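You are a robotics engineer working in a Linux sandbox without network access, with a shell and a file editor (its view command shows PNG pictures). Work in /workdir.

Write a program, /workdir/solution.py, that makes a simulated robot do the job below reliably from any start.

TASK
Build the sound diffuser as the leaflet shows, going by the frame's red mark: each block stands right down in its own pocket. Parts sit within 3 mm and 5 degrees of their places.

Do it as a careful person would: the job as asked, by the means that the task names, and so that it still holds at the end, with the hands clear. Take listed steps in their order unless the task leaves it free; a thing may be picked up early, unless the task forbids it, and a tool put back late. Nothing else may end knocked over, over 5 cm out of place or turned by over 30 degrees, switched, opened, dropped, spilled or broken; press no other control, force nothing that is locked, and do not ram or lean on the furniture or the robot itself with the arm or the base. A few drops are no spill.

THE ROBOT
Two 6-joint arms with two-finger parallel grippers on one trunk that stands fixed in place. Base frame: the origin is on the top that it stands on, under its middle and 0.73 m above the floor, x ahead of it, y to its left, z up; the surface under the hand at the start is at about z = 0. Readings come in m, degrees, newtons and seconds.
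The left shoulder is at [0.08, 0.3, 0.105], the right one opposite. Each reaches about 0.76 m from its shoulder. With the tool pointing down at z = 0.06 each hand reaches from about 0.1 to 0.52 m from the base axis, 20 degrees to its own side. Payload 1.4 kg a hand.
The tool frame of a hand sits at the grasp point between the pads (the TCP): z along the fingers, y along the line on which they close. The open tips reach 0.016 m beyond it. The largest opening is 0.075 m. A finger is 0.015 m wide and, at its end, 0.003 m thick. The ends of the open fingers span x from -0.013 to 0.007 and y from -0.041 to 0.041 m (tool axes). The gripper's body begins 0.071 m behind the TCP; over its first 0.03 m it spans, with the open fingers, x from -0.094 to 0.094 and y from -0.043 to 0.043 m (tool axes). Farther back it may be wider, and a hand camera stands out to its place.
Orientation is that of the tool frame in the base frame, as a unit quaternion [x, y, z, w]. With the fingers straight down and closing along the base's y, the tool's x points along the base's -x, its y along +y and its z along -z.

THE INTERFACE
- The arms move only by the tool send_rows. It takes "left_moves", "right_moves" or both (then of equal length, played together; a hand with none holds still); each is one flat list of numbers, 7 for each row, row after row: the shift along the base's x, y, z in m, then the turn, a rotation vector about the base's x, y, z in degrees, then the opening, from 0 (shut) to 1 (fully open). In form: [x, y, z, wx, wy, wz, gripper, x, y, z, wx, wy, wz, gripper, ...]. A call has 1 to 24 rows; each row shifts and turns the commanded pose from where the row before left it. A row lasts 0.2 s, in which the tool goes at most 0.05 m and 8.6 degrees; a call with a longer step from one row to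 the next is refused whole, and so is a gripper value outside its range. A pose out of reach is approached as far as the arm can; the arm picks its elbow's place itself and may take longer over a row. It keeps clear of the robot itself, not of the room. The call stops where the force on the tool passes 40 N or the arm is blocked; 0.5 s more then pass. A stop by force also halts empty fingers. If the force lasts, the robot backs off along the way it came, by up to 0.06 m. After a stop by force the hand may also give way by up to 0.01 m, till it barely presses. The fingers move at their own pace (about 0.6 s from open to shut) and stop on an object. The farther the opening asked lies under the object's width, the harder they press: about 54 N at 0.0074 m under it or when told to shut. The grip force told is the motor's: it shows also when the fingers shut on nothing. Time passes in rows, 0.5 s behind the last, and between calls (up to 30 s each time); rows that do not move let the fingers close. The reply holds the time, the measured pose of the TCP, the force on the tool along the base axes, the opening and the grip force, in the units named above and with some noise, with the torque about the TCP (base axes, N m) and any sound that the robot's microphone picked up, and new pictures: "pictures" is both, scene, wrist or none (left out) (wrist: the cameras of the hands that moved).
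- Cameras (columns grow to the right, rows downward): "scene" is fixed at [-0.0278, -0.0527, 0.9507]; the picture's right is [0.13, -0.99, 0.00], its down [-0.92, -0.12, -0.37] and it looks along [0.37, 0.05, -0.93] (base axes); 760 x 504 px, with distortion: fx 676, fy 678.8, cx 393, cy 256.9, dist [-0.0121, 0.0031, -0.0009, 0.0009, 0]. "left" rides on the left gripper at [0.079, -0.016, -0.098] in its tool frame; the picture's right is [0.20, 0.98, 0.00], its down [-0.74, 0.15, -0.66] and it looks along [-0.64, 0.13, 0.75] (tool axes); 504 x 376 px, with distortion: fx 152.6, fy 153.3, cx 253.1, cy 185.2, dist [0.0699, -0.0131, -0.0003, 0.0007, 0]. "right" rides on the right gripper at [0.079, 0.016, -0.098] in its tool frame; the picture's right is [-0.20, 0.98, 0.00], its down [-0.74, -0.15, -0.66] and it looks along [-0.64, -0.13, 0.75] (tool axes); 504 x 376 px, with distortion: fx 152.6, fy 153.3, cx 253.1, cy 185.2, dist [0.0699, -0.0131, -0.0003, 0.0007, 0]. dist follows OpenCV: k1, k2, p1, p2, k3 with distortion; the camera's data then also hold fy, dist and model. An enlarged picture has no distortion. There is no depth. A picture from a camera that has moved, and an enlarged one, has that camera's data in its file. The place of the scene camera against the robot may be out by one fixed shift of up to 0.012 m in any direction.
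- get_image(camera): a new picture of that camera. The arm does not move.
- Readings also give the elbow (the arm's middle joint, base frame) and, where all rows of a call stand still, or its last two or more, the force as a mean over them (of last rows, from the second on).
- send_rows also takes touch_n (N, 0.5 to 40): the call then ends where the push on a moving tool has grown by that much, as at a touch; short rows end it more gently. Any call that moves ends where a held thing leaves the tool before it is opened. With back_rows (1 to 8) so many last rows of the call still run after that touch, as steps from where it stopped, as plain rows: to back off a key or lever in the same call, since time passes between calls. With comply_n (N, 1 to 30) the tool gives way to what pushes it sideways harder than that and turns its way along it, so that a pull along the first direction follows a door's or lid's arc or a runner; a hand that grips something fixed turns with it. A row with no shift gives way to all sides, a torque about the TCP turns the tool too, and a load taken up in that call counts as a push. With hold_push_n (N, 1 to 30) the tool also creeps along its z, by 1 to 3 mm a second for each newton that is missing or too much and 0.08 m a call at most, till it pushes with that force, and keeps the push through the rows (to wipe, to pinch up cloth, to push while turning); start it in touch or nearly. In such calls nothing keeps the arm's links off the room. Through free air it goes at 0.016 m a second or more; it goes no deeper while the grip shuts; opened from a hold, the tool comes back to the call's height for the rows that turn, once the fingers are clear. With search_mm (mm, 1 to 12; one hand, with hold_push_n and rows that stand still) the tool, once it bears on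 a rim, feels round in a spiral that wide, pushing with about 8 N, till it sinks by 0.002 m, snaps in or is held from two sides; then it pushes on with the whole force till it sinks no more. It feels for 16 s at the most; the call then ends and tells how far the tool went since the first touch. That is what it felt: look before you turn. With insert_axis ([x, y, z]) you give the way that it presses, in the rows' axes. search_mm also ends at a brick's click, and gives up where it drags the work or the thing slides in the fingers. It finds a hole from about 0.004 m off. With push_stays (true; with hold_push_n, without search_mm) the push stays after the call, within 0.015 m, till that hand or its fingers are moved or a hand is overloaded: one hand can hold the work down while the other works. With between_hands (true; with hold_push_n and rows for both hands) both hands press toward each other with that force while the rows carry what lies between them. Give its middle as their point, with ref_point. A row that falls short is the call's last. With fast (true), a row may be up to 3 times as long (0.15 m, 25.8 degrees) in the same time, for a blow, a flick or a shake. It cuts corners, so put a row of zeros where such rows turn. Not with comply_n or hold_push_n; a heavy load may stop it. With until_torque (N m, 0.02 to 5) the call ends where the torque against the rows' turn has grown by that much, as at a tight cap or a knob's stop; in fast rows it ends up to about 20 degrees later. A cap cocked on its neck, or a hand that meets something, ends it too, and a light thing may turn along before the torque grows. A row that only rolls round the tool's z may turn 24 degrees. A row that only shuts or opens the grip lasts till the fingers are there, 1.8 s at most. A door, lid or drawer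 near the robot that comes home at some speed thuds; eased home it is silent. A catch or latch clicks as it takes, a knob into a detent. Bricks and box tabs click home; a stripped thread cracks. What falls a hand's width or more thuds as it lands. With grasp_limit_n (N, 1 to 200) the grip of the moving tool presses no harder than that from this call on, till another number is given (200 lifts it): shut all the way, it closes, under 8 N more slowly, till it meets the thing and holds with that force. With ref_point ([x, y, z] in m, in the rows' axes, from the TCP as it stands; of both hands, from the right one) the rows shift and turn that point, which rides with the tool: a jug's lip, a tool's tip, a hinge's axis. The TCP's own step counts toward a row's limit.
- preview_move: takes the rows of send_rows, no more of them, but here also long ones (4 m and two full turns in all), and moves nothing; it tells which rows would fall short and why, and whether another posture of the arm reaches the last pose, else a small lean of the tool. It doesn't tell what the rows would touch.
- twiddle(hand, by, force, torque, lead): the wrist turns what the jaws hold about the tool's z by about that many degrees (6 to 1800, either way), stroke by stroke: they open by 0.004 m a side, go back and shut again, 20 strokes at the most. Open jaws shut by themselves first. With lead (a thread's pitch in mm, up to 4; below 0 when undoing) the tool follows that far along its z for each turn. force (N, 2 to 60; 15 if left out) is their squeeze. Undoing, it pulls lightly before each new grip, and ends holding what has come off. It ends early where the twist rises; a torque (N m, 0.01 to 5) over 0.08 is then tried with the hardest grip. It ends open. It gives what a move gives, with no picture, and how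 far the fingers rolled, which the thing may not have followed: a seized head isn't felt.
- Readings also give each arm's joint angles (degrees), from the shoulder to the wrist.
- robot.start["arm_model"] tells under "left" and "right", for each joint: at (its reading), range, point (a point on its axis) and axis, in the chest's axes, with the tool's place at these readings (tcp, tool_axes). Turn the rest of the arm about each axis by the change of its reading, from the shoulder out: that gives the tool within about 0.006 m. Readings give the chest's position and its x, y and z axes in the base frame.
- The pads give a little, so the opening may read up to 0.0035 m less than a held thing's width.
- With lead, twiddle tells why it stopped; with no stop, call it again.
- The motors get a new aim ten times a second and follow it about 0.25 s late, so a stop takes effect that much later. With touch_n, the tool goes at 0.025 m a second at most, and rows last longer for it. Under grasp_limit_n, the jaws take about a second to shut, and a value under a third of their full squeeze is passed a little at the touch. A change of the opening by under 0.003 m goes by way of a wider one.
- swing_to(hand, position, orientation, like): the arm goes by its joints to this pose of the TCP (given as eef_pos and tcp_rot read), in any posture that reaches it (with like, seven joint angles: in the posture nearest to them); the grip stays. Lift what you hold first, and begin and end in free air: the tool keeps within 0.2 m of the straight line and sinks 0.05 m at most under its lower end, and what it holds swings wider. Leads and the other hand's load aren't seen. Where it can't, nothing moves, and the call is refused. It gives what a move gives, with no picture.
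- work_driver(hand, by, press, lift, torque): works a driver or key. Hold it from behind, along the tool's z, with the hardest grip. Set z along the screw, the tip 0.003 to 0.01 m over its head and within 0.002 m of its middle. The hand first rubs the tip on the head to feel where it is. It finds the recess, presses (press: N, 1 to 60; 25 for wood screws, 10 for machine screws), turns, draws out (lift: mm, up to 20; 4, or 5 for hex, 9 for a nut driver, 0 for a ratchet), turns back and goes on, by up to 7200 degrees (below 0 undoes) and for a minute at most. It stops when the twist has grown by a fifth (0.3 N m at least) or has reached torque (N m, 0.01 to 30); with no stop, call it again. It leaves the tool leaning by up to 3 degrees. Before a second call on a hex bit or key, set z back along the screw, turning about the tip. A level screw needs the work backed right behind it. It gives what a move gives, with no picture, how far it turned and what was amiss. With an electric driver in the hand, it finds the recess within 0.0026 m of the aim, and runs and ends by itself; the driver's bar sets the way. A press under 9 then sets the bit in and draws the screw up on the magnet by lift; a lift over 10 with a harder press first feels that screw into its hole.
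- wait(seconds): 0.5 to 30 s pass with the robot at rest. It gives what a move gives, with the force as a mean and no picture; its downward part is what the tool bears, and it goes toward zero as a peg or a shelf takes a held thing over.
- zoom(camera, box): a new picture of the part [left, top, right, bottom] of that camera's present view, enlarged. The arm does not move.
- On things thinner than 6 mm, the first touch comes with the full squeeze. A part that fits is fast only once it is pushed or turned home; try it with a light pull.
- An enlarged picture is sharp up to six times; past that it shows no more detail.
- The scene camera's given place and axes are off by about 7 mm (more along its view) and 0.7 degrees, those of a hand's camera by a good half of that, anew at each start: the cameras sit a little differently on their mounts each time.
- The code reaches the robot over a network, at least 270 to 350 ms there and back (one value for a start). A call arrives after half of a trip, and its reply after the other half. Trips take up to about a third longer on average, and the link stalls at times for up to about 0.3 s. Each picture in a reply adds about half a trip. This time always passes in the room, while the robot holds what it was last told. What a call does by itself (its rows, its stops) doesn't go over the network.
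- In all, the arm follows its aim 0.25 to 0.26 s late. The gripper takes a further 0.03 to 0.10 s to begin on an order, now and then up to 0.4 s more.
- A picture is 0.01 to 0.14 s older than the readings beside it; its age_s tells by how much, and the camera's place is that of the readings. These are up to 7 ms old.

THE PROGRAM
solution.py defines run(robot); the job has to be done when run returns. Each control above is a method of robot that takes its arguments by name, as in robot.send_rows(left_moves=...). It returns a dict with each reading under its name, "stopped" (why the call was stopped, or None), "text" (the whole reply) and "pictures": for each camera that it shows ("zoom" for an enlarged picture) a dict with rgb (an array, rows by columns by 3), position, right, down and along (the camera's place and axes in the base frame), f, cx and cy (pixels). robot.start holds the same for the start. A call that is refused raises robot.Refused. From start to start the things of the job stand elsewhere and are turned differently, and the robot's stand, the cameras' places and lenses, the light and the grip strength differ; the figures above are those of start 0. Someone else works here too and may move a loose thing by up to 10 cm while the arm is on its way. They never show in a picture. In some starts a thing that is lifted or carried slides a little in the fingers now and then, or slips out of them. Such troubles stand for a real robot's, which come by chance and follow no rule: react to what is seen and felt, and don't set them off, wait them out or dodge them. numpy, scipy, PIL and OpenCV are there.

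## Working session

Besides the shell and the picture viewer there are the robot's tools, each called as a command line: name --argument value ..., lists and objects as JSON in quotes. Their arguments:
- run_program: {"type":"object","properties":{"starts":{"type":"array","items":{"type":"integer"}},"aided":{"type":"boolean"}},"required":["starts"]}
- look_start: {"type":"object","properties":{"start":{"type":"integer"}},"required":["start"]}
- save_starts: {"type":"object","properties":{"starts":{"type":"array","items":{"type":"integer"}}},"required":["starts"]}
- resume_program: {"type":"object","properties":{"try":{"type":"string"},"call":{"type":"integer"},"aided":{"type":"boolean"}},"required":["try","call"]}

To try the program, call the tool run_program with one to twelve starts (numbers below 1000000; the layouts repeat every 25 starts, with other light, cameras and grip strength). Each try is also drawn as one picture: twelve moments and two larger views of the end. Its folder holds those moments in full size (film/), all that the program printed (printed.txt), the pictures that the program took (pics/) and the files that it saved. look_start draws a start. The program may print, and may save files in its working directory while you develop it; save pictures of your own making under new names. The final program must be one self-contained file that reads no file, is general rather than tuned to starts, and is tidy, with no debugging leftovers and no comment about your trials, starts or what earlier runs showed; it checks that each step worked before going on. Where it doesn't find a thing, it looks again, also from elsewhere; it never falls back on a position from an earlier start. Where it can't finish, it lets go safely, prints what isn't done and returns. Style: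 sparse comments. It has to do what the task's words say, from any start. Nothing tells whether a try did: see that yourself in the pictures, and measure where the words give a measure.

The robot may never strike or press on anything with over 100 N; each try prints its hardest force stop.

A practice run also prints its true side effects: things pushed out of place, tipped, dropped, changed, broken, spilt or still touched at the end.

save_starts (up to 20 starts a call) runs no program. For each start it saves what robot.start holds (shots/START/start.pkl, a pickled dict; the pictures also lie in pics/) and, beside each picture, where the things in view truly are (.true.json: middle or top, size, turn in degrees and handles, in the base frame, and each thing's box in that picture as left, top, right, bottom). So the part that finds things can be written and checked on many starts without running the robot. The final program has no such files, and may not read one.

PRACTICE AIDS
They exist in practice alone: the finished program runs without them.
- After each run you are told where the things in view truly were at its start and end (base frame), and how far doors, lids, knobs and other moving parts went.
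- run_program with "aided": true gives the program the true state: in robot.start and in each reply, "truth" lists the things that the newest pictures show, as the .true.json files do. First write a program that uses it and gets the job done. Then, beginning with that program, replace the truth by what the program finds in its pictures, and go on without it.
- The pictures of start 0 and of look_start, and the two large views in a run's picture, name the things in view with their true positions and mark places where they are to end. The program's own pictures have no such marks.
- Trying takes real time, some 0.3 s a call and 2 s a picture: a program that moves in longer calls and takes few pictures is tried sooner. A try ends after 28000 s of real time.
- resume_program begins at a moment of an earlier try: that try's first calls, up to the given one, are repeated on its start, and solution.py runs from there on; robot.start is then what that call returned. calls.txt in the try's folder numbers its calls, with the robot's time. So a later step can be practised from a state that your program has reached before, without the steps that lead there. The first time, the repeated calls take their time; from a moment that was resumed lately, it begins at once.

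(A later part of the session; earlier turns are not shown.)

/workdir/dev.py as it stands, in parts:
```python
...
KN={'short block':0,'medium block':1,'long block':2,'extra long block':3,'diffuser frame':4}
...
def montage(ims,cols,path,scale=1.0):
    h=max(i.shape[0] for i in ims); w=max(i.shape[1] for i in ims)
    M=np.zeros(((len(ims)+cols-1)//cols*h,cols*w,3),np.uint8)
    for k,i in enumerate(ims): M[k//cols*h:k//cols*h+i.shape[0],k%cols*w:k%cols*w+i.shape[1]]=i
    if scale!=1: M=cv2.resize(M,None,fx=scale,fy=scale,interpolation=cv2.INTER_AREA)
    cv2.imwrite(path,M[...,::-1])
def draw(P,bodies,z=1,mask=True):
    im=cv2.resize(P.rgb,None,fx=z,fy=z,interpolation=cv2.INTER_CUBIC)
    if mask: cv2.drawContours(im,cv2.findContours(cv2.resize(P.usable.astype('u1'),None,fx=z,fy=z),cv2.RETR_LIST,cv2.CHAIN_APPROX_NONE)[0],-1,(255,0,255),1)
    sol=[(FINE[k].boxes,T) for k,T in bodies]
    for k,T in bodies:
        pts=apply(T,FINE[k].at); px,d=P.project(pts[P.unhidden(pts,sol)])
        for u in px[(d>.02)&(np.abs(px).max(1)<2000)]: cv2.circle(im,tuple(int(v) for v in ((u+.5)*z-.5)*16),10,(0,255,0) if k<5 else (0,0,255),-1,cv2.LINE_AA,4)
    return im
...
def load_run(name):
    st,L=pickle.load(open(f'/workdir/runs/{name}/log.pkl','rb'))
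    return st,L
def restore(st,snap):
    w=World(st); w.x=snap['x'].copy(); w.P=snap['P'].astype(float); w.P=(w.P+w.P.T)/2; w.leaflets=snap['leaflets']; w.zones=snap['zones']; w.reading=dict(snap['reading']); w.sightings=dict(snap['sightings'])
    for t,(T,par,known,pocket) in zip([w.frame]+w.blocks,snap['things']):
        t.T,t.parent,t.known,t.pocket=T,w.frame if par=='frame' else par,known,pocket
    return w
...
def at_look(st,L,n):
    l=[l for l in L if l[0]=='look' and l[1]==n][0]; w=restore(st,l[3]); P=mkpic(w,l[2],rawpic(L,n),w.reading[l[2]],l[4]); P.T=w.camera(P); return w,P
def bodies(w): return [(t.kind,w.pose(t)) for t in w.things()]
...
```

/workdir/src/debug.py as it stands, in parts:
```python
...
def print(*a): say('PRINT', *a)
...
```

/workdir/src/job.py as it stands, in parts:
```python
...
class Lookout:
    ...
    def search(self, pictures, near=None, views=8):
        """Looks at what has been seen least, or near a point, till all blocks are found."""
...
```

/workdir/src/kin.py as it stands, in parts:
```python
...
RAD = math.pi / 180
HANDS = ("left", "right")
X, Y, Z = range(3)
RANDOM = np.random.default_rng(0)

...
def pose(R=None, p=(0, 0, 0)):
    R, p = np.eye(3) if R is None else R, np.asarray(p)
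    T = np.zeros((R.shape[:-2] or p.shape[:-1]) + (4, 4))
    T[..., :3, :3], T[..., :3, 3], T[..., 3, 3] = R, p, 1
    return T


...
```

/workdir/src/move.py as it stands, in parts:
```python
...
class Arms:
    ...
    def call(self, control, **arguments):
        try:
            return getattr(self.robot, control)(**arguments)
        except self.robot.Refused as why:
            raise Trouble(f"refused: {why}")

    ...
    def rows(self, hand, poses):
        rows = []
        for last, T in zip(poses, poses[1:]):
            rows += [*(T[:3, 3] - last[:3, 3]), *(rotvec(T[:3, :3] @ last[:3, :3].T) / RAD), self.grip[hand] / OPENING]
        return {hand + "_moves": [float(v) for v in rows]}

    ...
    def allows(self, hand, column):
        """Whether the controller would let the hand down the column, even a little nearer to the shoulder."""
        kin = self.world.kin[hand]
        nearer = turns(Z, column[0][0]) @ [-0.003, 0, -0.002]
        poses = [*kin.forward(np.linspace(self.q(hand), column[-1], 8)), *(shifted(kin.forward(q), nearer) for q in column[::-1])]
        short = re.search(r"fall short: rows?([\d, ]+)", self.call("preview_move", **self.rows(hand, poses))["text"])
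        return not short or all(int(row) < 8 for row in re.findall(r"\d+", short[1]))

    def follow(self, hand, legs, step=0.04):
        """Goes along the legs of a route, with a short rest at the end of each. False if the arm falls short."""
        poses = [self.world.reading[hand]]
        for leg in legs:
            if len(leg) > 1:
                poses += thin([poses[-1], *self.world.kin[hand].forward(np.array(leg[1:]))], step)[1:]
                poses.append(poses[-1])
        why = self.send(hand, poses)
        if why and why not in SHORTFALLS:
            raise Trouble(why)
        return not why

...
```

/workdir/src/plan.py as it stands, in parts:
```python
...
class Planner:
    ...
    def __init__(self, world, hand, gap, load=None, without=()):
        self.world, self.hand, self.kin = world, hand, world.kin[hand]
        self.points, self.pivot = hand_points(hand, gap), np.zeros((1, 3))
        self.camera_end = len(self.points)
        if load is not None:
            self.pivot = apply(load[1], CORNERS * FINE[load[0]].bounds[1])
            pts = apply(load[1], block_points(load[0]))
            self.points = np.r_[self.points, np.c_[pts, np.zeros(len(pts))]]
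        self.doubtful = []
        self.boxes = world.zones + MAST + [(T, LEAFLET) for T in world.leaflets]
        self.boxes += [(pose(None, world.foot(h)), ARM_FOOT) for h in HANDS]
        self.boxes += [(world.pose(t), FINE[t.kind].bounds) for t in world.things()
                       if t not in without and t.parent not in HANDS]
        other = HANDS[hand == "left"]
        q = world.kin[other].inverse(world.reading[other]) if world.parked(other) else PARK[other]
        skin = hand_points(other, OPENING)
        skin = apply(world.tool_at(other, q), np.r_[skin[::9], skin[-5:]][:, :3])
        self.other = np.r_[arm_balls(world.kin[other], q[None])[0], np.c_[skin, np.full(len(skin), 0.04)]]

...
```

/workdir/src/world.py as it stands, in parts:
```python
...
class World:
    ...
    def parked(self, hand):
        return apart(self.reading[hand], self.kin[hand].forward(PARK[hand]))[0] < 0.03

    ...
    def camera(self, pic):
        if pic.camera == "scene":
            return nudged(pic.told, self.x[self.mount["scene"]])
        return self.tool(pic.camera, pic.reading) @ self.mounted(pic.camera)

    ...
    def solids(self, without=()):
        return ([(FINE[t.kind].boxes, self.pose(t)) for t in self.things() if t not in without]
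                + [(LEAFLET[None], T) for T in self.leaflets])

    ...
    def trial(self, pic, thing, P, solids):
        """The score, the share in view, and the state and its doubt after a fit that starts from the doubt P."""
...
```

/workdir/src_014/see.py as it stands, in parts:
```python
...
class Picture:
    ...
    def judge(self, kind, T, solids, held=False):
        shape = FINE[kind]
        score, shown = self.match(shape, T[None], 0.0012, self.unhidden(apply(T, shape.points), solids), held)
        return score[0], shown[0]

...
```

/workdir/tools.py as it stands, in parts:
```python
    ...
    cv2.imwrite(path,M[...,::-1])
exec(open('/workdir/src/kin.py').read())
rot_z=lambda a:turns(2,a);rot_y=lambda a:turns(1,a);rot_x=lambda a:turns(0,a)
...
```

```bash
cd /workdir && python3 - <<'E'
import re
s=open('src/move.py').read()
old=s[s.index('        short = re.search('):s.index('    def follow')]
new='''        text = self.call("preview_move", **self.rows(hand, poses))["text"]
        short = re.search(r"fall short: rows?([\\d, ]+)", text)
        # An arm that is in the way now will be parked before this one moves.
        if not short or "other arm" in text and not self.world.parked(OTHER[hand]):
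            return True
        return all(int(row) < 8 for row in re.findall(r"\\d+", short[1]))

'''
s=s.replace(old,new); open('src/move.py','w').write(s)
s=open('src/kin.py').read()
s=s.replace('HANDS = ("left", "right")\n','HANDS = ("left", "right")\nOTHER = dict(left="right", right="left")\n'); open('src/kin.py','w').write(s)
for f in ('plan','job'):
    s=open(f'src/{f}.py').read(); s=s.replace('HANDS[hand == "left"]','OTHER[hand]'); open(f'src/{f}.py','w').write(s)
E
grep -n "OTHER" src/*.py; cat > t60.py <<'E'
exec(open('dev.py').read())
st,L=load_run('020_start67')
ims=[]
for n in (128,130):
    w,P=at_look(st,L,n)
    b=w.blocks[0]
    ims+= [P.rgb,draw(P,bodies(w))]
    print(n,P.judge(0,w.pose(b),w.solids([b]),False), w.trial(P,b,w.P,w.solids([b]))[:3])
montage(ims,2,'m.png',0.8)
E
python3 t60.py; cat src/see.py
```

```text
src/job.py:56:        self.park(OTHER[hand])
src/kin.py:12:OTHER = dict(left="right", right="left")
src/move.py:53:        if not short or "other arm" in text and not self.world.parked(OTHER[hand]):
src/plan.py:32:        other = OTHER[hand]
128 (np.float64(0.23053101135354168), np.float64(0.3487348194734454)) (np.float64(0.33375451884381196), np.float64(0.20672699259692986), np.float64(0.38294491139865994))
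130 (np.float64(0.00034280641852075903), np.float64(0.23821631142074207)) (np.float64(0.16897452585423753), np.float64(0.0003558228255456438), np.float64(0.23824035297008606))


# ---------------------------------------------------------------- pictures

TURNS = 8
# Log colours as brightness, red against green and green against blue; and weighted for finding edges.
TONES = np.array([[1 / 3, 1 / 3, 1 / 3], [1, -1, 0], [0, 1, -1]], np.float32)
EDGE_MIX = np.array([[0.33, 0.45, 0.22], [1.2, -1.2, 0], [0, 0.7, -0.7]], np.float32)
# Each material's tones against the table's, lit and shaded, with their spread.
MATERIALS = {CREAM: [((0.3, -0.06, -0.04), (0.25, 0.04, 0.06)), ((-0.35, 0.02, 0.06), (0.35, 0.05, 0.08))],
             TEAL: [((-0.26, -0.7, -0.3), (0.3, 0.12, 0.08)), ((-0.8, -0.6, -0.22), (0.4, 0.15, 0.08))],
             ORANGE: [((-0.2, 0.35, 0.3), (0.3, 0.06, 0.11)), ((-0.66, 0.4, 0.47), (0.4, 0.06, 0.12))],
             BROWN: [((-0.55, 0.1, -0.08), (0.3, 0.04, 0.08)), ((-1.0, 0.17, 0.04), (0.35, 0.045, 0.1))],
             BLACK: [((-0.5, -0.12, -0.25), (0.3, 0.05, 0.07)), ((-1.1, -0.07, -0.18), (0.3, 0.06, 0.08))],
             RED: [((-0.23, 0.79, -0.22), (0.3, 0.15, 0.1))],
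             PAPER: [((0.4, -0.13, -0.23), (0.25, 0.04, 0.05))],
             TABLE: [((-0.05, 0, 0), (0.3, 0.03, 0.05))]}


def spread(degrees, mm):
    return np.r_[np.broadcast_to(degrees, 3) * RAD, np.broadcast_to(mm, 3) / 1000]


FIT_FLOOR = np.diag(spread(0.08, 0.12) ** 2)


def camera_pose(pic):
    axes = np.c_[pic["right"], pic["down"], pic["along"]]
    return pose(Rotation.from_matrix(axes).as_matrix(), pic["position"])


def log_colours(rgb):
    return np.log(cv2.GaussianBlur(np.asarray(rgb, np.float32), (0, 0), 0.9) + 12)


def table_tint(rgb):
    """The tint of the wooden table in a wide picture."""
    tones = log_colours(rgb).reshape(-1, 3) @ TONES[1:].T
    tint = np.array([0.22, 0.37])
    for width in (0.15, 0.08, 0.06):
        wood = (np.abs(tones - tint) < [0.8 * width, width]).all(1)
        if wood.any():
            tint = np.median(tones[wood], 0)
    return tint


def home_in(score, starts, step, tolerance, rounds=7):
    """A random search for the best nudges, ever narrower and stricter."""
    xs = starts
    for k in range(rounds):
        best = xs[np.argsort(-score(xs, tolerance * 0.7 ** k))[:8]]
        xs = np.r_[best, np.repeat(best, 16, 0) + RANDOM.normal(size=(16 * len(best), 6)) * step * 0.7 ** k]
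    return best[0]


class Picture:
    """An undistorted picture; T is the camera's pose as far as it is known."""

    def __init__(self, pic, camera, tint, reading=None, tool=None, gap=None):
        self.camera, self.reading = camera, reading
        self.told = self.T = camera_pose(pic)
        self.f, self.centre = pic["f"], np.array([pic["cx"], pic["cy"]])
        rgb = np.asarray(pic["rgb"], np.uint8)
        self.size = np.array(rgb.shape[1::-1])
        usable = np.ones(rgb.shape[:2], np.uint8)
        if pic.get("dist") is not None:
            lens = np.array([[self.f, 0, pic["cx"]], [0, pic.get("fy", self.f), pic["cy"]], [0, 0, 1]])
            ideal = lens.copy()
            ideal[1, 1] = self.f
            maps = cv2.initUndistortRectifyMap(lens, np.array(pic["dist"], float), None, ideal,
                                               rgb.shape[1::-1], cv2.CV_32FC1)
            rgb = cv2.remap(rgb, *maps, cv2.INTER_CUBIC, borderMode=cv2.BORDER_REPLICATE)
            usable = cv2.remap(usable, *maps, cv2.INTER_NEAREST)
        self.rgb = rgb
        self.inside = cv2.erode(usable, np.ones((5, 5), np.uint8), borderValue=0) > 0
        self.usable = self.inside if tool is None else self.inside & ~self.hand_mask(self.T @ tool, gap)
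        self.linear = cv2.GaussianBlur((rgb.astype(np.float32) / 255) ** 2.2, (0, 0), 0.7)
        self.log = log_colours(rgb)
        self.colours = self.colour_maps(tint)
        self.edge_maps = {}

    def hand_mask(self, tool, gap):
        mask = np.zeros(self.size[::-1], np.uint8)
        parts = [finger_corners(gap, s)[k:k + 8] for s in (1, -1) for k in range(0, 4 * len(FINGER) - 4, 4)]
        parts.append(CORNERS * [0.052, 0.064, 0.02] + [-0.046, 0, -0.085])
        parts.append(CORNERS * [0.03, 0.03, 0.03] + [-0.044, 0, -0.12])
        for part in parts:
            px = self.project(apply(tool, part))[0]
            cv2.fillConvexPoly(mask, cv2.convexHull(np.clip(px, -5e3, 5e3).astype(np.int32)), 1)
        return cv2.distanceTransform(1 - mask, cv2.DIST_L2, 3) < 0.02 * self.f

    def colour_maps(self, tint):
        """How much each pixel looks like each material, from 0 to 1, at half the size."""
        tones = self.log[::2, ::2] @ TONES.T - np.r_[0, tint].astype(np.float32)
        wood = (np.abs(tones[..., 1:]) < [0.035, 0.06]).all(2)
        tones[..., 0] -= np.median(tones[wood, 0]) if wood.mean() > 0.04 else np.percentile(tones[..., 0], 90) - 0.2
        maps = np.zeros((TABLE + 1,) + wood.shape, np.float32)
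        for material, kinds in MATERIALS.items():
            off = np.min([(((tones - np.float32(mean)) / np.float32(sigma)) ** 2).sum(2) for mean, sigma in kinds], 0)
            maps[material] = 1 / (1 + (off / 7) ** 2)
        return maps

    def project(self, pts):
        """Pixels and depths of points of the base frame."""
        c = (pts - self.T[:3, 3]) @ self.T[:3, :3]
        depth = np.maximum(c[..., 2], 1e-3)
        return c[..., :2] * (self.f / depth[..., None]) + self.centre, depth

    def cells(self, px):
        px = np.clip(px + 0.5, 0, self.size - 1).astype(np.int32)
        return px[..., 1], px[..., 0]

    def colour_at(self, pts, colour, held=False):
        """How much the points look like the colour, and whether they are in view."""
        rows, cols = self.cells(self.project(pts)[0])
        return self.colours[colour, rows // 2, cols // 2], (self.inside if held else self.usable)[rows, cols]

    def flow(self, px, depth, direction):
        """How a point's pixel moves when the point goes along the direction."""
        d = direction @ self.T[:3, :3]
        return (self.f * d[..., :2] - (px - self.centre) * d[..., 2:]) / depth[..., None]

    def edges(self, level):
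        """Edge strength from 0 to 255 for each direction, widened by about 2 ** level pixels."""
        if level not in self.edge_maps:
            maps = self.edges(0) if level else self.sharp_edges()
            width = 2 ** level + 1 if level else 3
            maps = [cv2.dilate(m, np.ones((width, width), np.uint8)) for m in maps]
            self.edge_maps[level] = np.array([cv2.GaussianBlur(m, (0, 0), 0.3 * width) for m in maps] if level else maps)
        return self.edge_maps[level]

    def sharp_edges(self):
        mix = cv2.transform(self.log, EDGE_MIX)
        gx, gy = cv2.Sobel(mix, -1, 1, 0) / 8, cv2.Sobel(mix, -1, 0, 1) / 8
        xx, yy, xy = (cv2.GaussianBlur(m.sum(2), (0, 0), 0.7) for m in (gx * gx, gy * gy, gx * gy))
        span = np.hypot(xx - yy, 2 * xy) + 1e-9
        size = np.sqrt(span)
        ridge = size / cv2.dilate(size, np.ones((3, 3), np.uint8))
        strength = np.clip((size - cv2.blur(size, (9, 9)) / 2) / 0.02 - 0.3, 0, 1) * ridge ** 2
        agree = [((yy - xx) * math.cos(a) - 2 * xy * math.sin(a)) / span for a in np.arange(TURNS) * 2 * math.pi / TURNS]
        return [(255 * strength * np.clip(3 * a - 1.6, 0, 1)).astype(np.uint8) for a in agree]

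    def unhidden(self, pts, solids):
        clear = np.ones(len(pts), bool)
        for boxes, T in solids:
            clear[clear] = ~hidden_by(boxes, T, self.T[:3, 3], pts[clear])
        return clear

    def match(self, shape, poses, tolerance, clear=True, held=False):
        """For many poses at once: how well edges and colours bear each out, and how much of it shows."""
        R, p, n = poses[:, :3, :3].transpose(0, 2, 1), poses[:, None, :3, 3], len(shape.at)
        clear = np.broadcast_to(clear, len(shape.points))
        eye = (self.T[:3, 3] - p) @ poses[:, :3, :3]
        front1, front2 = ((eye @ m.T)[:, 0] > (m * shape.at).sum(1) for m in (shape.n1, shape.n2))
        px, depth = self.project(shape.at @ R + p)
        cells = self.cells(px)
        tangent = self.flow(px, depth, shape.along @ R)
        turn = np.rint(np.arctan2(tangent[..., 1], tangent[..., 0]) * TURNS / math.pi).astype(int) % TURNS
        weight = ((front1 ^ front2) + 0.4 * (front1 & front2 & shape.crease)) * shape.share
        weight *= np.sqrt(np.abs(tangent).sum(2) * depth / self.f).clip(0, 1)
        seen = weight * (self.inside if held else self.usable)[cells] * clear[:n]
        scale = self.f * (seen / depth).sum() / (seen.sum() + 1e-9)
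        level = int(np.clip(round(math.log2(tolerance * scale + 1e-9)), 0, 5))
        edge = (self.edges(level)[(turn,) + cells] * seen).sum(1) / 255 / (seen.sum(1) + 1e-9)
        like, in_view = self.colour_at(shape.face_at @ R + p, shape.face_colour, held)
        facing = (eye @ shape.face_normal.T)[:, 0] - (shape.face_normal * shape.face_at).sum(1)
        faces = np.clip(facing / np.linalg.norm(eye, axis=2), 0, 1) * in_view * clear[n:]
        colour = (like * faces).sum(1) / (faces.sum(1) + 1e-3)
        return edge * colour, seen.sum(1) / (weight.sum(1) + 1e-9)

    def judge(self, kind, T, solids, held=False):
        shape = FINE[kind]
        score, shown = self.match(shape, T[None], 0.0012, self.unhidden(apply(T, shape.points), solids), held)
        return score[0], shown[0]

    def fit(self, kind, T, doubt, solids, held=False):
        """How well the edges agree, the nudge of T that fits best within the doubt, and what they tell of it."""
        shape, prior, starts = COARSE[kind], np.linalg.inv(doubt), [np.zeros(6)]
        sigma = np.sqrt(np.diag(doubt))
        loose = max(sigma[3:].max(), sigma[:3].max() * shape.radius)
        if loose * self.f / np.linalg.norm(T[:3, 3] - self.T[:3, 3]) > 1.2:
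            clear = self.unhidden(apply(T, shape.points), solids)

            def score(xs, tolerance):
                good, shown = self.match(shape, nudge_all(T, xs), tolerance, clear, held)
                return good * np.minimum(1, 0.5 + 2 * shown) - 0.003 * (xs @ prior * xs).sum(1)

            for _ in range(3 if held else 1):
                xs = RANDOM.multivariate_normal(starts[0], 1.7 * doubt, int(np.clip(loose * 1e5, 200, 3000)))
                starts.append(home_in(score, xs, np.minimum(0.6 * sigma, spread(2.5, 7)), min(loose, 0.01)))
        return max((self.settle(kind, T, x, prior, solids, held) for x in starts), key=lambda fit: fit[0])

    def settle(self, kind, T, x, prior, solids, held):
        for reach in (8, 6) * held + (4, 3, 2, 1.5, 1.5):
            S = nudged(T, x)
            rows, offset, found, due, line = self.measure(kind, S, solids + [(FINE[kind].boxes, S)], reach, held)
            due = due / np.maximum(1, np.bincount(line, due * found)[line] / 3)
            w = found * due / (1 + (offset / (0.4 * reach)) ** 2) ** 1.5 / 0.4 ** 2
            H = rows.T * w @ rows
            H, g = np.split(np.linalg.solve(np.eye(6) + H @ FIT_FLOOR, np.c_[H, rows.T @ (w * offset)]), [6], 1)
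            pull = g[:, 0] + H @ x
            x = np.linalg.solve(prior + H, pull)
        due = due / np.maximum(1, np.bincount(line, due)[line] / 3)
        agreement = (found * due) @ np.exp(-offset ** 2) / (due.sum() + 1)
        return agreement - 0.003 * x @ prior @ x, x, H, pull

    def measure(self, kind, T, solids, reach, held):
        """Finds the shape's edges near where they are expected: how they move with a nudge, and how far off they are."""
        shape = FINE[kind]
        eye = apply(inv(T), self.T[:3, 3]) - shape.at
        eye /= np.linalg.norm(eye, axis=1)[:, None]
        f1, f2 = (eye * shape.n1).sum(1), (eye * shape.n2).sum(1)
        outline = (f1 * f2 < 0) & (np.maximum(f1, f2) > 0.03)
        crease = (np.minimum(f1, f2) > 0.12) & shape.crease
        # A rounded edge shows where the line of sight grazes it; a crease shows at its middle.
        a, b = (np.where(outline, np.abs(f), 1)[:, None] for f in (f2, f1))
        inset = shape.n1 + shape.n2 - (a * shape.n1 + b * shape.n2) / (np.hypot(a, b) + 1e-9)
        pts = apply(T, shape.at - ROUNDING * shape.crease[:, None] * inset)
        px, depth = self.project(pts)
        i = np.flatnonzero((outline | crease) & (self.inside if held else self.usable)[self.cells(px)] & (depth > 0.02))
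        i = i[self.unhidden(apply(T, shape.at[i]), solids)]
        if len(i) < 4:
            return np.zeros((0, 6)), *np.zeros((3, 0)), np.zeros(0, int)
        pts, px, depth = pts[i], px[i], depth[i]
        tangent = self.flow(px, depth, shape.along[i] @ T[:3, :3].T)
        length = np.linalg.norm(tangent, axis=1)
        tangent /= length[:, None] + 1e-9
        normal = tangent[:, ::-1] * [1, -1]
        outward = self.flow(px, depth, (shape.n1[i] + shape.n2[i]) @ T[:3, :3].T)
        normal *= np.where((outward * normal).sum(1) < 0, -1, 1)[:, None]

        steps = np.arange(-2 * math.ceil(reach) - 14, 2 * math.ceil(reach) + 15) / 2
        line = px[:, None] + normal[:, None] * steps[:, None]

        def profile(image):
            return sum(cv2.remap(image, (line + k * tangent[:, None]).astype(np.float32), None, cv2.INTER_LINEAR,
                                 borderMode=cv2.BORDER_REPLICATE) for k in (-1.5, 0, 1.5)) / 3

        logs, linear = profile(self.log), profile(self.linear)
        change = (logs[:, 2:] - logs[:, :-2]) @ EDGE_MIX.T
        size = np.linalg.norm(change, axis=2)
        colour = shape.colour[i]
        size[(colour == STRIP)[:, None] & (change[..., 0] > 0)] = 0
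        size[(colour == BLACK)[:, None] & (change[..., 0] < 0)] = 0
        peak = np.zeros_like(size)
        peak[:, 1:-1] = size[:, 1:-1] * (size[:, 1:-1] >= np.maximum(size[:, :-2], size[:, 2:]))
        peak[:, np.abs(steps[1:-1]) > reach + 0.5] = 0
        merit = peak / (peak + 0.08) * np.exp(-0.5 * (steps[1:-1] / (0.7 * reach)) ** 2)
        k = np.clip(merit.argmax(1), 4, size.shape[1] - 5)
        rows = np.arange(len(i))[:, None]
        strength = peak[rows[:, 0], k]

        # The edge lies where the light, not its logarithm, changes fastest.
        near = k[:, None] + np.arange(-4, 5)
        slope = (linear[:, 2:] - linear[:, :-2])[rows, near]
        scale = linear[rows, near + 1].mean(1, keepdims=True) + 0.004
        slope = (slope * slope[:, 4:5] / scale ** 2).sum(2)
        j = slope[:, 1:-1].argmax(1)[:, None] + 1
        before, top, after = slope[rows, j + [-1, 0, 1]].T
        offset = steps[1:-1][near[rows, j][:, 0]] + 0.25 * np.clip(
            (before - after) / np.minimum(before - 2 * top + after, -1e-12), -1, 1)

        width = ROUNDING * self.f / depth
        mass = size ** 2 * (np.abs(steps[1:-1] - offset[:, None]) < (1.5 + width)[:, None]) + 1e-12
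        offset = np.where(outline[i], offset, mass @ steps[1:-1] / mass.sum(1))

        due = np.where(outline[i], 1, 0.6 / (1 + (width / 1.5) ** 2))
        due *= np.minimum(1, length * 0.004 / 3) * np.where(self.usable[self.cells(px)] | (kind == FINGERS), 1, 0.25)
        pull = np.c_[normal * self.f, -(normal * (px - self.centre)).sum(1)] / depth[:, None] @ self.T[:3, :3].T
        found = np.clip(strength / 0.04 - 0.4, 0, 1)
        return np.c_[np.cross(pts - T[:3, 3], pull), pull], offset, found, due, shape.line[i]
```

View /workdir/m.png

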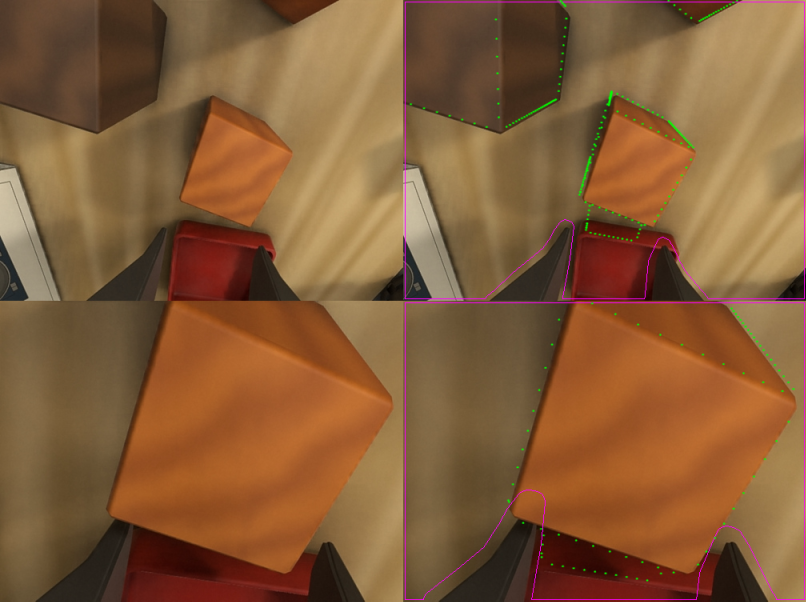

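```bash
cd /workdir && grep -n "b0\b" runs/020_start67/log.txt | cut -c1-200 | head -20; cat > t61.py <<'E'
exec(open('dev.py').read())
st,L=load_run('020_start67')
last={}
for l in L:
    if l[0]=='call' and l[1]<150:
        for t in l[4].get('truth') or []:
            if 'short' in t['name'] or t['name'] not in KN:
                k=(t['name'],*np.round(t['centre'],2))
                if k not in last: last[k]=1; print(l[1],k,t.get('size'))
for l in L:
    if l[0]=='look' and l[1]<140:
        w=restore(st,l[3]); print(l[1],[np.round(w.pose(b)[:3,3]*1000).tolist() if b.known else None for b in w.blocks[:4]])
E
python3 t61.py | head -70; cat src/find.py
```

```text
42:      see b0 True 0.57/0.80 0.56/0.82 [18.4, -1.3, -0.4] [-0.0, -0.0, -3.1]
155:DETOUR [('b0', [293.0, 240.0, 15.0])]
156:   detour b0
157:PICK left b0 [293.0, 240.0, 15.0] lean 0 q [-6.0, -1.0, 127.0, 54.0, -0.0, -95.0] cost 1.7 cpu 23
165:FORGET b0 [293.0, 240.0, 15.0]
178:DETOUR [('b0', [480.0, 195.0, 15.0])]
203:PICK left b0 [480.0, 195.0, 15.0] lean -20 q [-25.0, 54.0, 53.0, 81.0, -18.0, 65.0] cost 1.9 cpu 28
216:      see b0 True 0.63/0.76 0.63/0.76 0.60/0.77 [0.4, -0.8, 1.2] [0.4, -0.3, -0.5]
222:      see b0 True 0.63/0.75 0.67/0.75 0.67/0.75 [0.0, 0.0, 0.0] [-0.0, 0.1, 0.1]
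230:      see b0 True 0.61/0.78 0.61/0.77 0.71/0.76 [0.7, 1.0, 1.8] [0.8, -0.7, -0.0]
237:SEATED b0 True [-0.3, -1.6, -3.1] [-1.0, 2.5]
1 ('short block', np.float64(0.22), np.float64(-0.22), np.float64(0.02)) [0.042, 0.042, 0.03]
1 ('short block', np.float64(0.15), np.float64(-0.02), np.float64(0.02)) [0.042, 0.042, 0.03]
1 ('short block', np.float64(0.49), np.float64(0.19), np.float64(0.02)) [0.042, 0.042, 0.03]
1 ('short block', np.float64(0.37), np.float64(0.09), np.float64(0.02)) [0.042, 0.042, 0.03]
38 ('short block', np.float64(0.39), np.float64(-0.04), np.float64(0.07)) [0.042, 0.042, 0.03]
41 ('short block', np.float64(0.39), np.float64(-0.04), np.float64(0.06)) [0.042, 0.042, 0.03]
43 ('short block', np.float64(0.39), np.float64(-0.04), np.float64(0.05)) [0.042, 0.042, 0.03]
45 ('short block', np.float64(0.39), np.float64(-0.04), np.float64(0.03)) [0.042, 0.042, 0.03]
59 ('short block', np.float64(0.3), np.float64(0.01), np.float64(0.07)) [0.042, 0.042, 0.03]
61 ('short block', np.float64(0.3), np.float64(0.0), np.float64(0.07)) [0.042, 0.042, 0.03]
62 ('short block', np.float64(0.29), np.float64(0.0), np.float64(0.05)) [0.042, 0.042, 0.03]
63 ('short block', np.float64(0.3), np.float64(0.0), np.float64(0.05)) [0.042, 0.042, 0.03]
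67 ('short block', np.float64(0.3), np.float64(0.0), np.float64(0.04)) [0.042, 0.042, 0.03]
69 ('short block', np.float64(0.3), np.float64(0.0), np.float64(0.03)) [0.042, 0.042, 0.03]
86 ('short block', np.float64(0.25), np.float64(-0.09), np.float64(0.07)) [0.042, 0.042, 0.03]
89 ('short block', np.float64(0.25), np.float64(-0.09), np.float64(0.06)) [0.042, 0.042, 0.03]
91 ('short block', np.float64(0.25), np.float64(-0.09), np.float64(0.05)) [0.042, 0.042, 0.03]
93 ('short block', np.float64(0.25), np.float64(-0.09), np.float64(0.04)) [0.042, 0.042, 0.03]
95 ('short block', np.float64(0.25), np.float64(-0.09), np.float64(0.03)) [0.042, 0.042, 0.03]
5 [None, None, None, None]
7 [None, None, None, None]
9 [None, None, None, None]
11 [None, None, None, None]
14 [None, None, None, None]
16 [None, None, None, None]
19 [None, None, None, None]
21 [None, None, None, None]
23 [None, None, None, None]
25 [None, None, None, None]
27 [[292.0, 240.0, 15.0], [357.0, 90.0, 15.0], [142.0, -19.0, 15.0], [203.0, -215.0, 15.0]]
32 [[292.0, 240.0, 15.0], [357.0, 90.0, 15.0], [142.0, -19.0, 15.0], [203.0, -215.0, 15.0]]
34 [[292.0, 240.0, 15.0], [357.0, 90.0, 15.0], [142.0, -19.0, 15.0], [203.0, -215.0, 15.0]]
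39 [[292.0, 240.0, 15.0], [357.0, 90.0, 15.0], [142.0, -19.0, 15.0], [379.0, -44.0, 71.0]]
42 [[292.0, 240.0, 15.0], [357.0, 90.0, 15.0], [142.0, -19.0, 15.0], [375.0, -41.0, 54.0]]
46 [[292.0, 240.0, 15.0], [357.0, 90.0, 15.0], [142.0, -19.0, 15.0], [378.0, -42.0, 33.0]]
49 [[292.0, 240.0, 15.0], [357.0, 90.0, 15.0], [142.0, -19.0, 15.0], [377.0, -42.0, 33.0]]
53 [[292.0, 240.0, 15.0], [357.0, 90.0, 15.0], [142.0, -19.0, 15.0], [377.0, -41.0, 33.0]]
55 [[292.0, 240.0, 15.0], [357.0, 90.0, 15.0], [142.0, -19.0, 14.0], [377.0, -41.0, 33.0]]
60 [[292.0, 240.0, 15.0], [357.0, 90.0, 15.0], [283.0, 8.0, 70.0], [377.0, -41.0, 33.0]]
63 [[293.0, 240.0, 15.0], [357.0, 90.0, 15.0], [283.0, 6.0, 53.0], [377.0, -41.0, 34.0]]
68 [[293.0, 240.0, 15.0], [357.0, 90.0, 15.0], [284.0, 7.0, 38.0], [377.0, -41.0, 34.0]]
71 [[292.0, 240.0, 15.0], [357.0, 90.0, 15.0], [284.0, 6.0, 34.0], [377.0, -41.0, 34.0]]
80 [[293.0, 240.0, 15.0], [357.0, 90.0, 15.0], [284.0, 6.0, 34.0], [377.0, -42.0, 34.0]]
82 [[293.0, 240.0, 15.0], [357.0, 90.0, 15.0], [285.0, 6.0, 34.0], [377.0, -41.0, 34.0]]
87 [[293.0, 240.0, 15.0], [237.0, -86.0, 69.0], [285.0, 6.0, 34.0], [377.0, -41.0, 34.0]]
90 [[293.0, 240.0, 15.0], [238.0, -89.0, 54.0], [285.0, 6.0, 33.0], [377.0, -42.0, 33.0]]
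94 [[293.0, 240.0, 15.0], [237.0, -86.0, 34.0], [285.0, 6.0, 33.0], [377.0, -42.0, 33.0]]
97 [[293.0, 240.0, 15.0], [237.0, -87.0, 33.0], [285.0, 6.0, 33.0], [377.0, -42.0, 33.0]]
128 [[293.0, 240.0, 15.0], [237.0, -87.0, 33.0], [285.0, 6.0, 33.0], [377.0, -42.0, 33.0]]
130 [[293.0, 240.0, 15.0], [237.0, -87.0, 33.0], [285.0, 6.0, 33.0], [377.0, -42.0, 33.0]]
135 [None, [237.0, -87.0, 33.0], [285.0, 6.0, 33.0], [377.0, -42.0, 33.0]]
137 [None, [237.0, -87.0, 33.0], [285.0, 6.0, 33.0], [377.0, -42.0, 33.0]]


# ---------------------------------------------------------------- finding things

UPRIGHT, LYING = np.eye(3), turns(Y, math.pi / 2)


def grid(low, high, step):
    return np.stack(np.meshgrid(*map(np.arange, low, high, np.broadcast_to(step, len(low)))), -1).reshape(-1, len(low))


def turned_at(places, axes):
    """Poses with each of the axes at each of the places."""
    return pose(np.tile(axes, (len(places), 1, 1)), np.repeat(places, len(axes), 0))


def match_many(pic, kind, poses, tolerance):
    parts = [pic.match(COARSE[kind], poses[k:k + 1500], tolerance) for k in range(0, len(poses), 1500)]
    return np.concatenate(parts, 1) if parts else np.zeros((2, 0))


def peaks(poses, score, least, count, spacing):
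    """The best poses, no two of them close together."""
    found = []
    while len(found) < count and len(score) and score.max() > least:
        found.append(poses[score.argmax()])
        score = score * (np.linalg.norm(poses[:, :3, 3] - found[-1][:3, 3], axis=1) > spacing)
    return found


def frame_guesses(pic, least=0.2):
    """Poses of the frame that put its mark on something red and fit the picture."""
    places = grid([0.0, -0.8, RIM], [0.6, 0.8, RIM + 1e-3], 0.004)
    like, in_view = pic.colour_at(places, RED)
    places = places[(like > 0.5) & in_view]
    places = places[RANDOM.permutation(len(places))[:250]]
    poses = turned_at(places, turns(Z, np.arange(0, 360, 5) * RAD)) @ pose(None, [(INNER + OUTER) / 2, 0, -RIM])
    score, shown = match_many(pic, FRAME, poses, 0.008)
    return peaks(poses, score * np.minimum(1, shown / 0.6), least, 4, 0.03)


def support(pictures, kind, T, solids):
    """A function that tells for nudges of T how well all the pictures together bear them out."""
    shape, views = COARSE[kind], []
    for pic in pictures:
        if pic.match(shape, T[None], 0.005)[1][0] > 0.05:
            views.append((pic, pic.unhidden(apply(T, shape.points), solids)))

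    def score(xs, tolerance):
        poses = nudge_all(T, xs)
        total, weight = np.zeros(len(xs)), np.full(len(xs), 0.3)
        for pic, clear in views:
            good, shown = pic.match(shape, poses, max(tolerance, 0.002), clear)
            w = shown ** 2 * (0.3 + good)
            total, weight = total + w * good, weight + w
        return total / weight

    return score


def refine(pictures, kind, T, solids, step, tolerance):
    score = support(pictures, kind, T, solids)
    T = nudged(T, home_in(score, np.r_[np.zeros((1, 6)), RANDOM.normal(size=(60, 6)) * step], step, tolerance, 5))
    return support(pictures, kind, T, solids)(np.zeros((1, 6)), 0.002)[0], T


def find_leaflets(pictures, middle):
    """Sheets that lean back behind the frame: paper inside their lower and side edges, none outside."""
    lower, sides = grid([-0.19], [0.2], 0.038)[:, 0], grid([0.02], [0.2], 0.035)[:, 0]
    points = []
    for sign, d in ((1, 0.004), (1, 0.012), (1, 0.03), (-1, -0.004), (-1, -0.012), (-1, -0.03)):
        points += [(min(d, 0) * 0.9, y, max(d, d / 2), sign) for y in lower]
        points += [(0, side * (0.21 - d), z, sign) for z in sides for side in (1, -1)]
    points = np.array(points)

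    def score(poses):
        pts, total = points[:, :3] @ poses[:, :3, :3].transpose(0, 2, 1) + poses[:, None, :3, 3], 0
        for pic in pictures:
            paper, in_view = pic.colour_at(pts, PAPER)
            table = pic.colour_at(pts, TABLE)[0]
            total += (in_view * np.where(points[:, 3] > 0, paper - 2 * table, table / 2 - paper)).mean(1)
        return total

    places = grid([middle[0] + 0.05, middle[1] - 0.8, 0], [0.7, middle[1] + 0.8, 1e-3], [0.008, 0.016, 1])
    poses = turned_at(places, turns(Y, np.array([LEAFLET_LEAN])))
    step, found = spread([0, 0, 1.5], [5, 10, 0]), []
    for T in peaks(poses, score(poses), 0.03, 4, 0.42):
        T = nudged(T, home_in(lambda xs, _: score(nudge_all(T, xs)), np.zeros((8, 6)), step, 0))
        found.append((score(T[None])[0], T))
    return found


def block_guesses(pic, kind, places, axes, solids):
    """The likeliest poses of a block in one picture, from these middles and turns."""
    around = np.r_[[[0, 0, 0]], 0.009 * AXES, -0.009 * AXES]
    like, in_view = pic.colour_at(places[:, None] + around, kind)
    places = places[in_view[:, 0] & ((like * in_view).sum(1) > 0.55 * in_view.sum(1))]
    places = places[pic.unhidden(places, solids)]
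    poses = turned_at(places, axes)
    score, shown = match_many(pic, kind, poses, 0.004)
    return peaks(poses, score * np.minimum(1, shown / 0.6), 0.35, 5, 0.02)


def table_fits(pictures, kind, lying, y, solids):
    """Scores and poses of blocks that stand, or lie, on the table round y."""
    z = SIDE / 2 if lying else LENGTHS[kind] / 2
    axes = turns(Z, np.arange(0, 180 if lying else 90, 15) * RAD) @ (LYING if lying else UPRIGHT)
    places, guesses = grid([-0.05, y - 0.48, z], [0.7, y + 0.48, z + 1e-3], 0.005), []
    for pic in pictures:
        for T in block_guesses(pic, kind, places, axes, solids):
            if all(apart(T, S)[0] > 0.008 for S in guesses):
                guesses.append(T)
    return [refine(pictures, kind, T, solids, spread([0, 0, 6], [3, 3, 0]), 0.004) for T in guesses]


def pocket_fits(pictures, kind, frame, solids):
    """Scores and poses of blocks that stand in any of the pockets."""
    poses = frame @ pose(None, grid([-1.5 * PITCH] * 2 + [FLOOR + LENGTHS[kind] / 2], [2 * PITCH] * 3, [PITCH, PITCH, 1]))
    return [refine(pictures, kind, T, solids, spread([0, 0, 1], [1, 1, 0]), 0.003) for T in poses
            if support(pictures, kind, T, solids)(np.zeros((1, 6)), 0.004)[0] > 0.4]


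def loose_fits(pictures, kind, near, solids):
    """Scores and poses of blocks that have come to rest in any way, where the pictures agree on their colour."""
    places = grid([near[0] - 0.22, near[1] - 0.22, 0.015], [near[0] + 0.22, near[1] + 0.22, 0.16], 0.007)
    places = places[sum(np.prod(pic.colour_at(places, kind), 0) for pic in pictures) > 0.8]
    for boxes, T in solids:
        places = places[box_distance(places, T, boxes[0]) > 0.008]
    votes = np.zeros(len(places))
    for pic in pictures:
        like, in_view = pic.colour_at(places, kind)
        votes += (in_view & pic.unhidden(places, solids)) * np.minimum(like - 0.45, 0.25)
    places, votes = places[votes > 0.25], votes[votes > 0.25]
    tree = KDTree(places)
    mass = np.array([votes[i].sum() for i in tree.query_ball_point(places, 0.02)])
    fits = []
    for T in peaks(pose(None, places), mass, 5, 4, 0.03):
        xs = np.c_[Rotation.random(3000, RANDOM).as_rotvec(), RANDOM.normal(size=(3000, 3)) * 0.006]
        score = support(pictures, kind, T, [])
        for S in nudge_all(T, xs[np.argsort(-score(xs, 0.008))[:6]]):
            S = refine(pictures, kind, S, solids, spread(8, 5), 0.007)[1]
            fits.append(refine(pictures, kind, S, solids, spread(3, 2), 0.003))
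    return fits
```

```bash
cd /workdir; cat > t62.py <<'E'
exec(open('dev.py').read())
st,L=load_run('020_start67')
ims=[st['pictures']['scene']['rgb']]
w=restore(st,[l for l in L if l[0]=='look' and l[1]==27][0][3])
for n in (5,7,9,11,14,16,19,21,23,25,27):
    _,P=at_look(st,L,n)
    P.T=w.camera(P)
    ims.append(draw(P,bodies(w)))
montage(ims[1:],3,'m.png',0.9); cv2.imwrite('tmp/s.png',cv2.resize(ims[0],None,fx=1.6,fy=1.6)[...,::-1])
E
python3 t62.py
```

```text
(no output)
```

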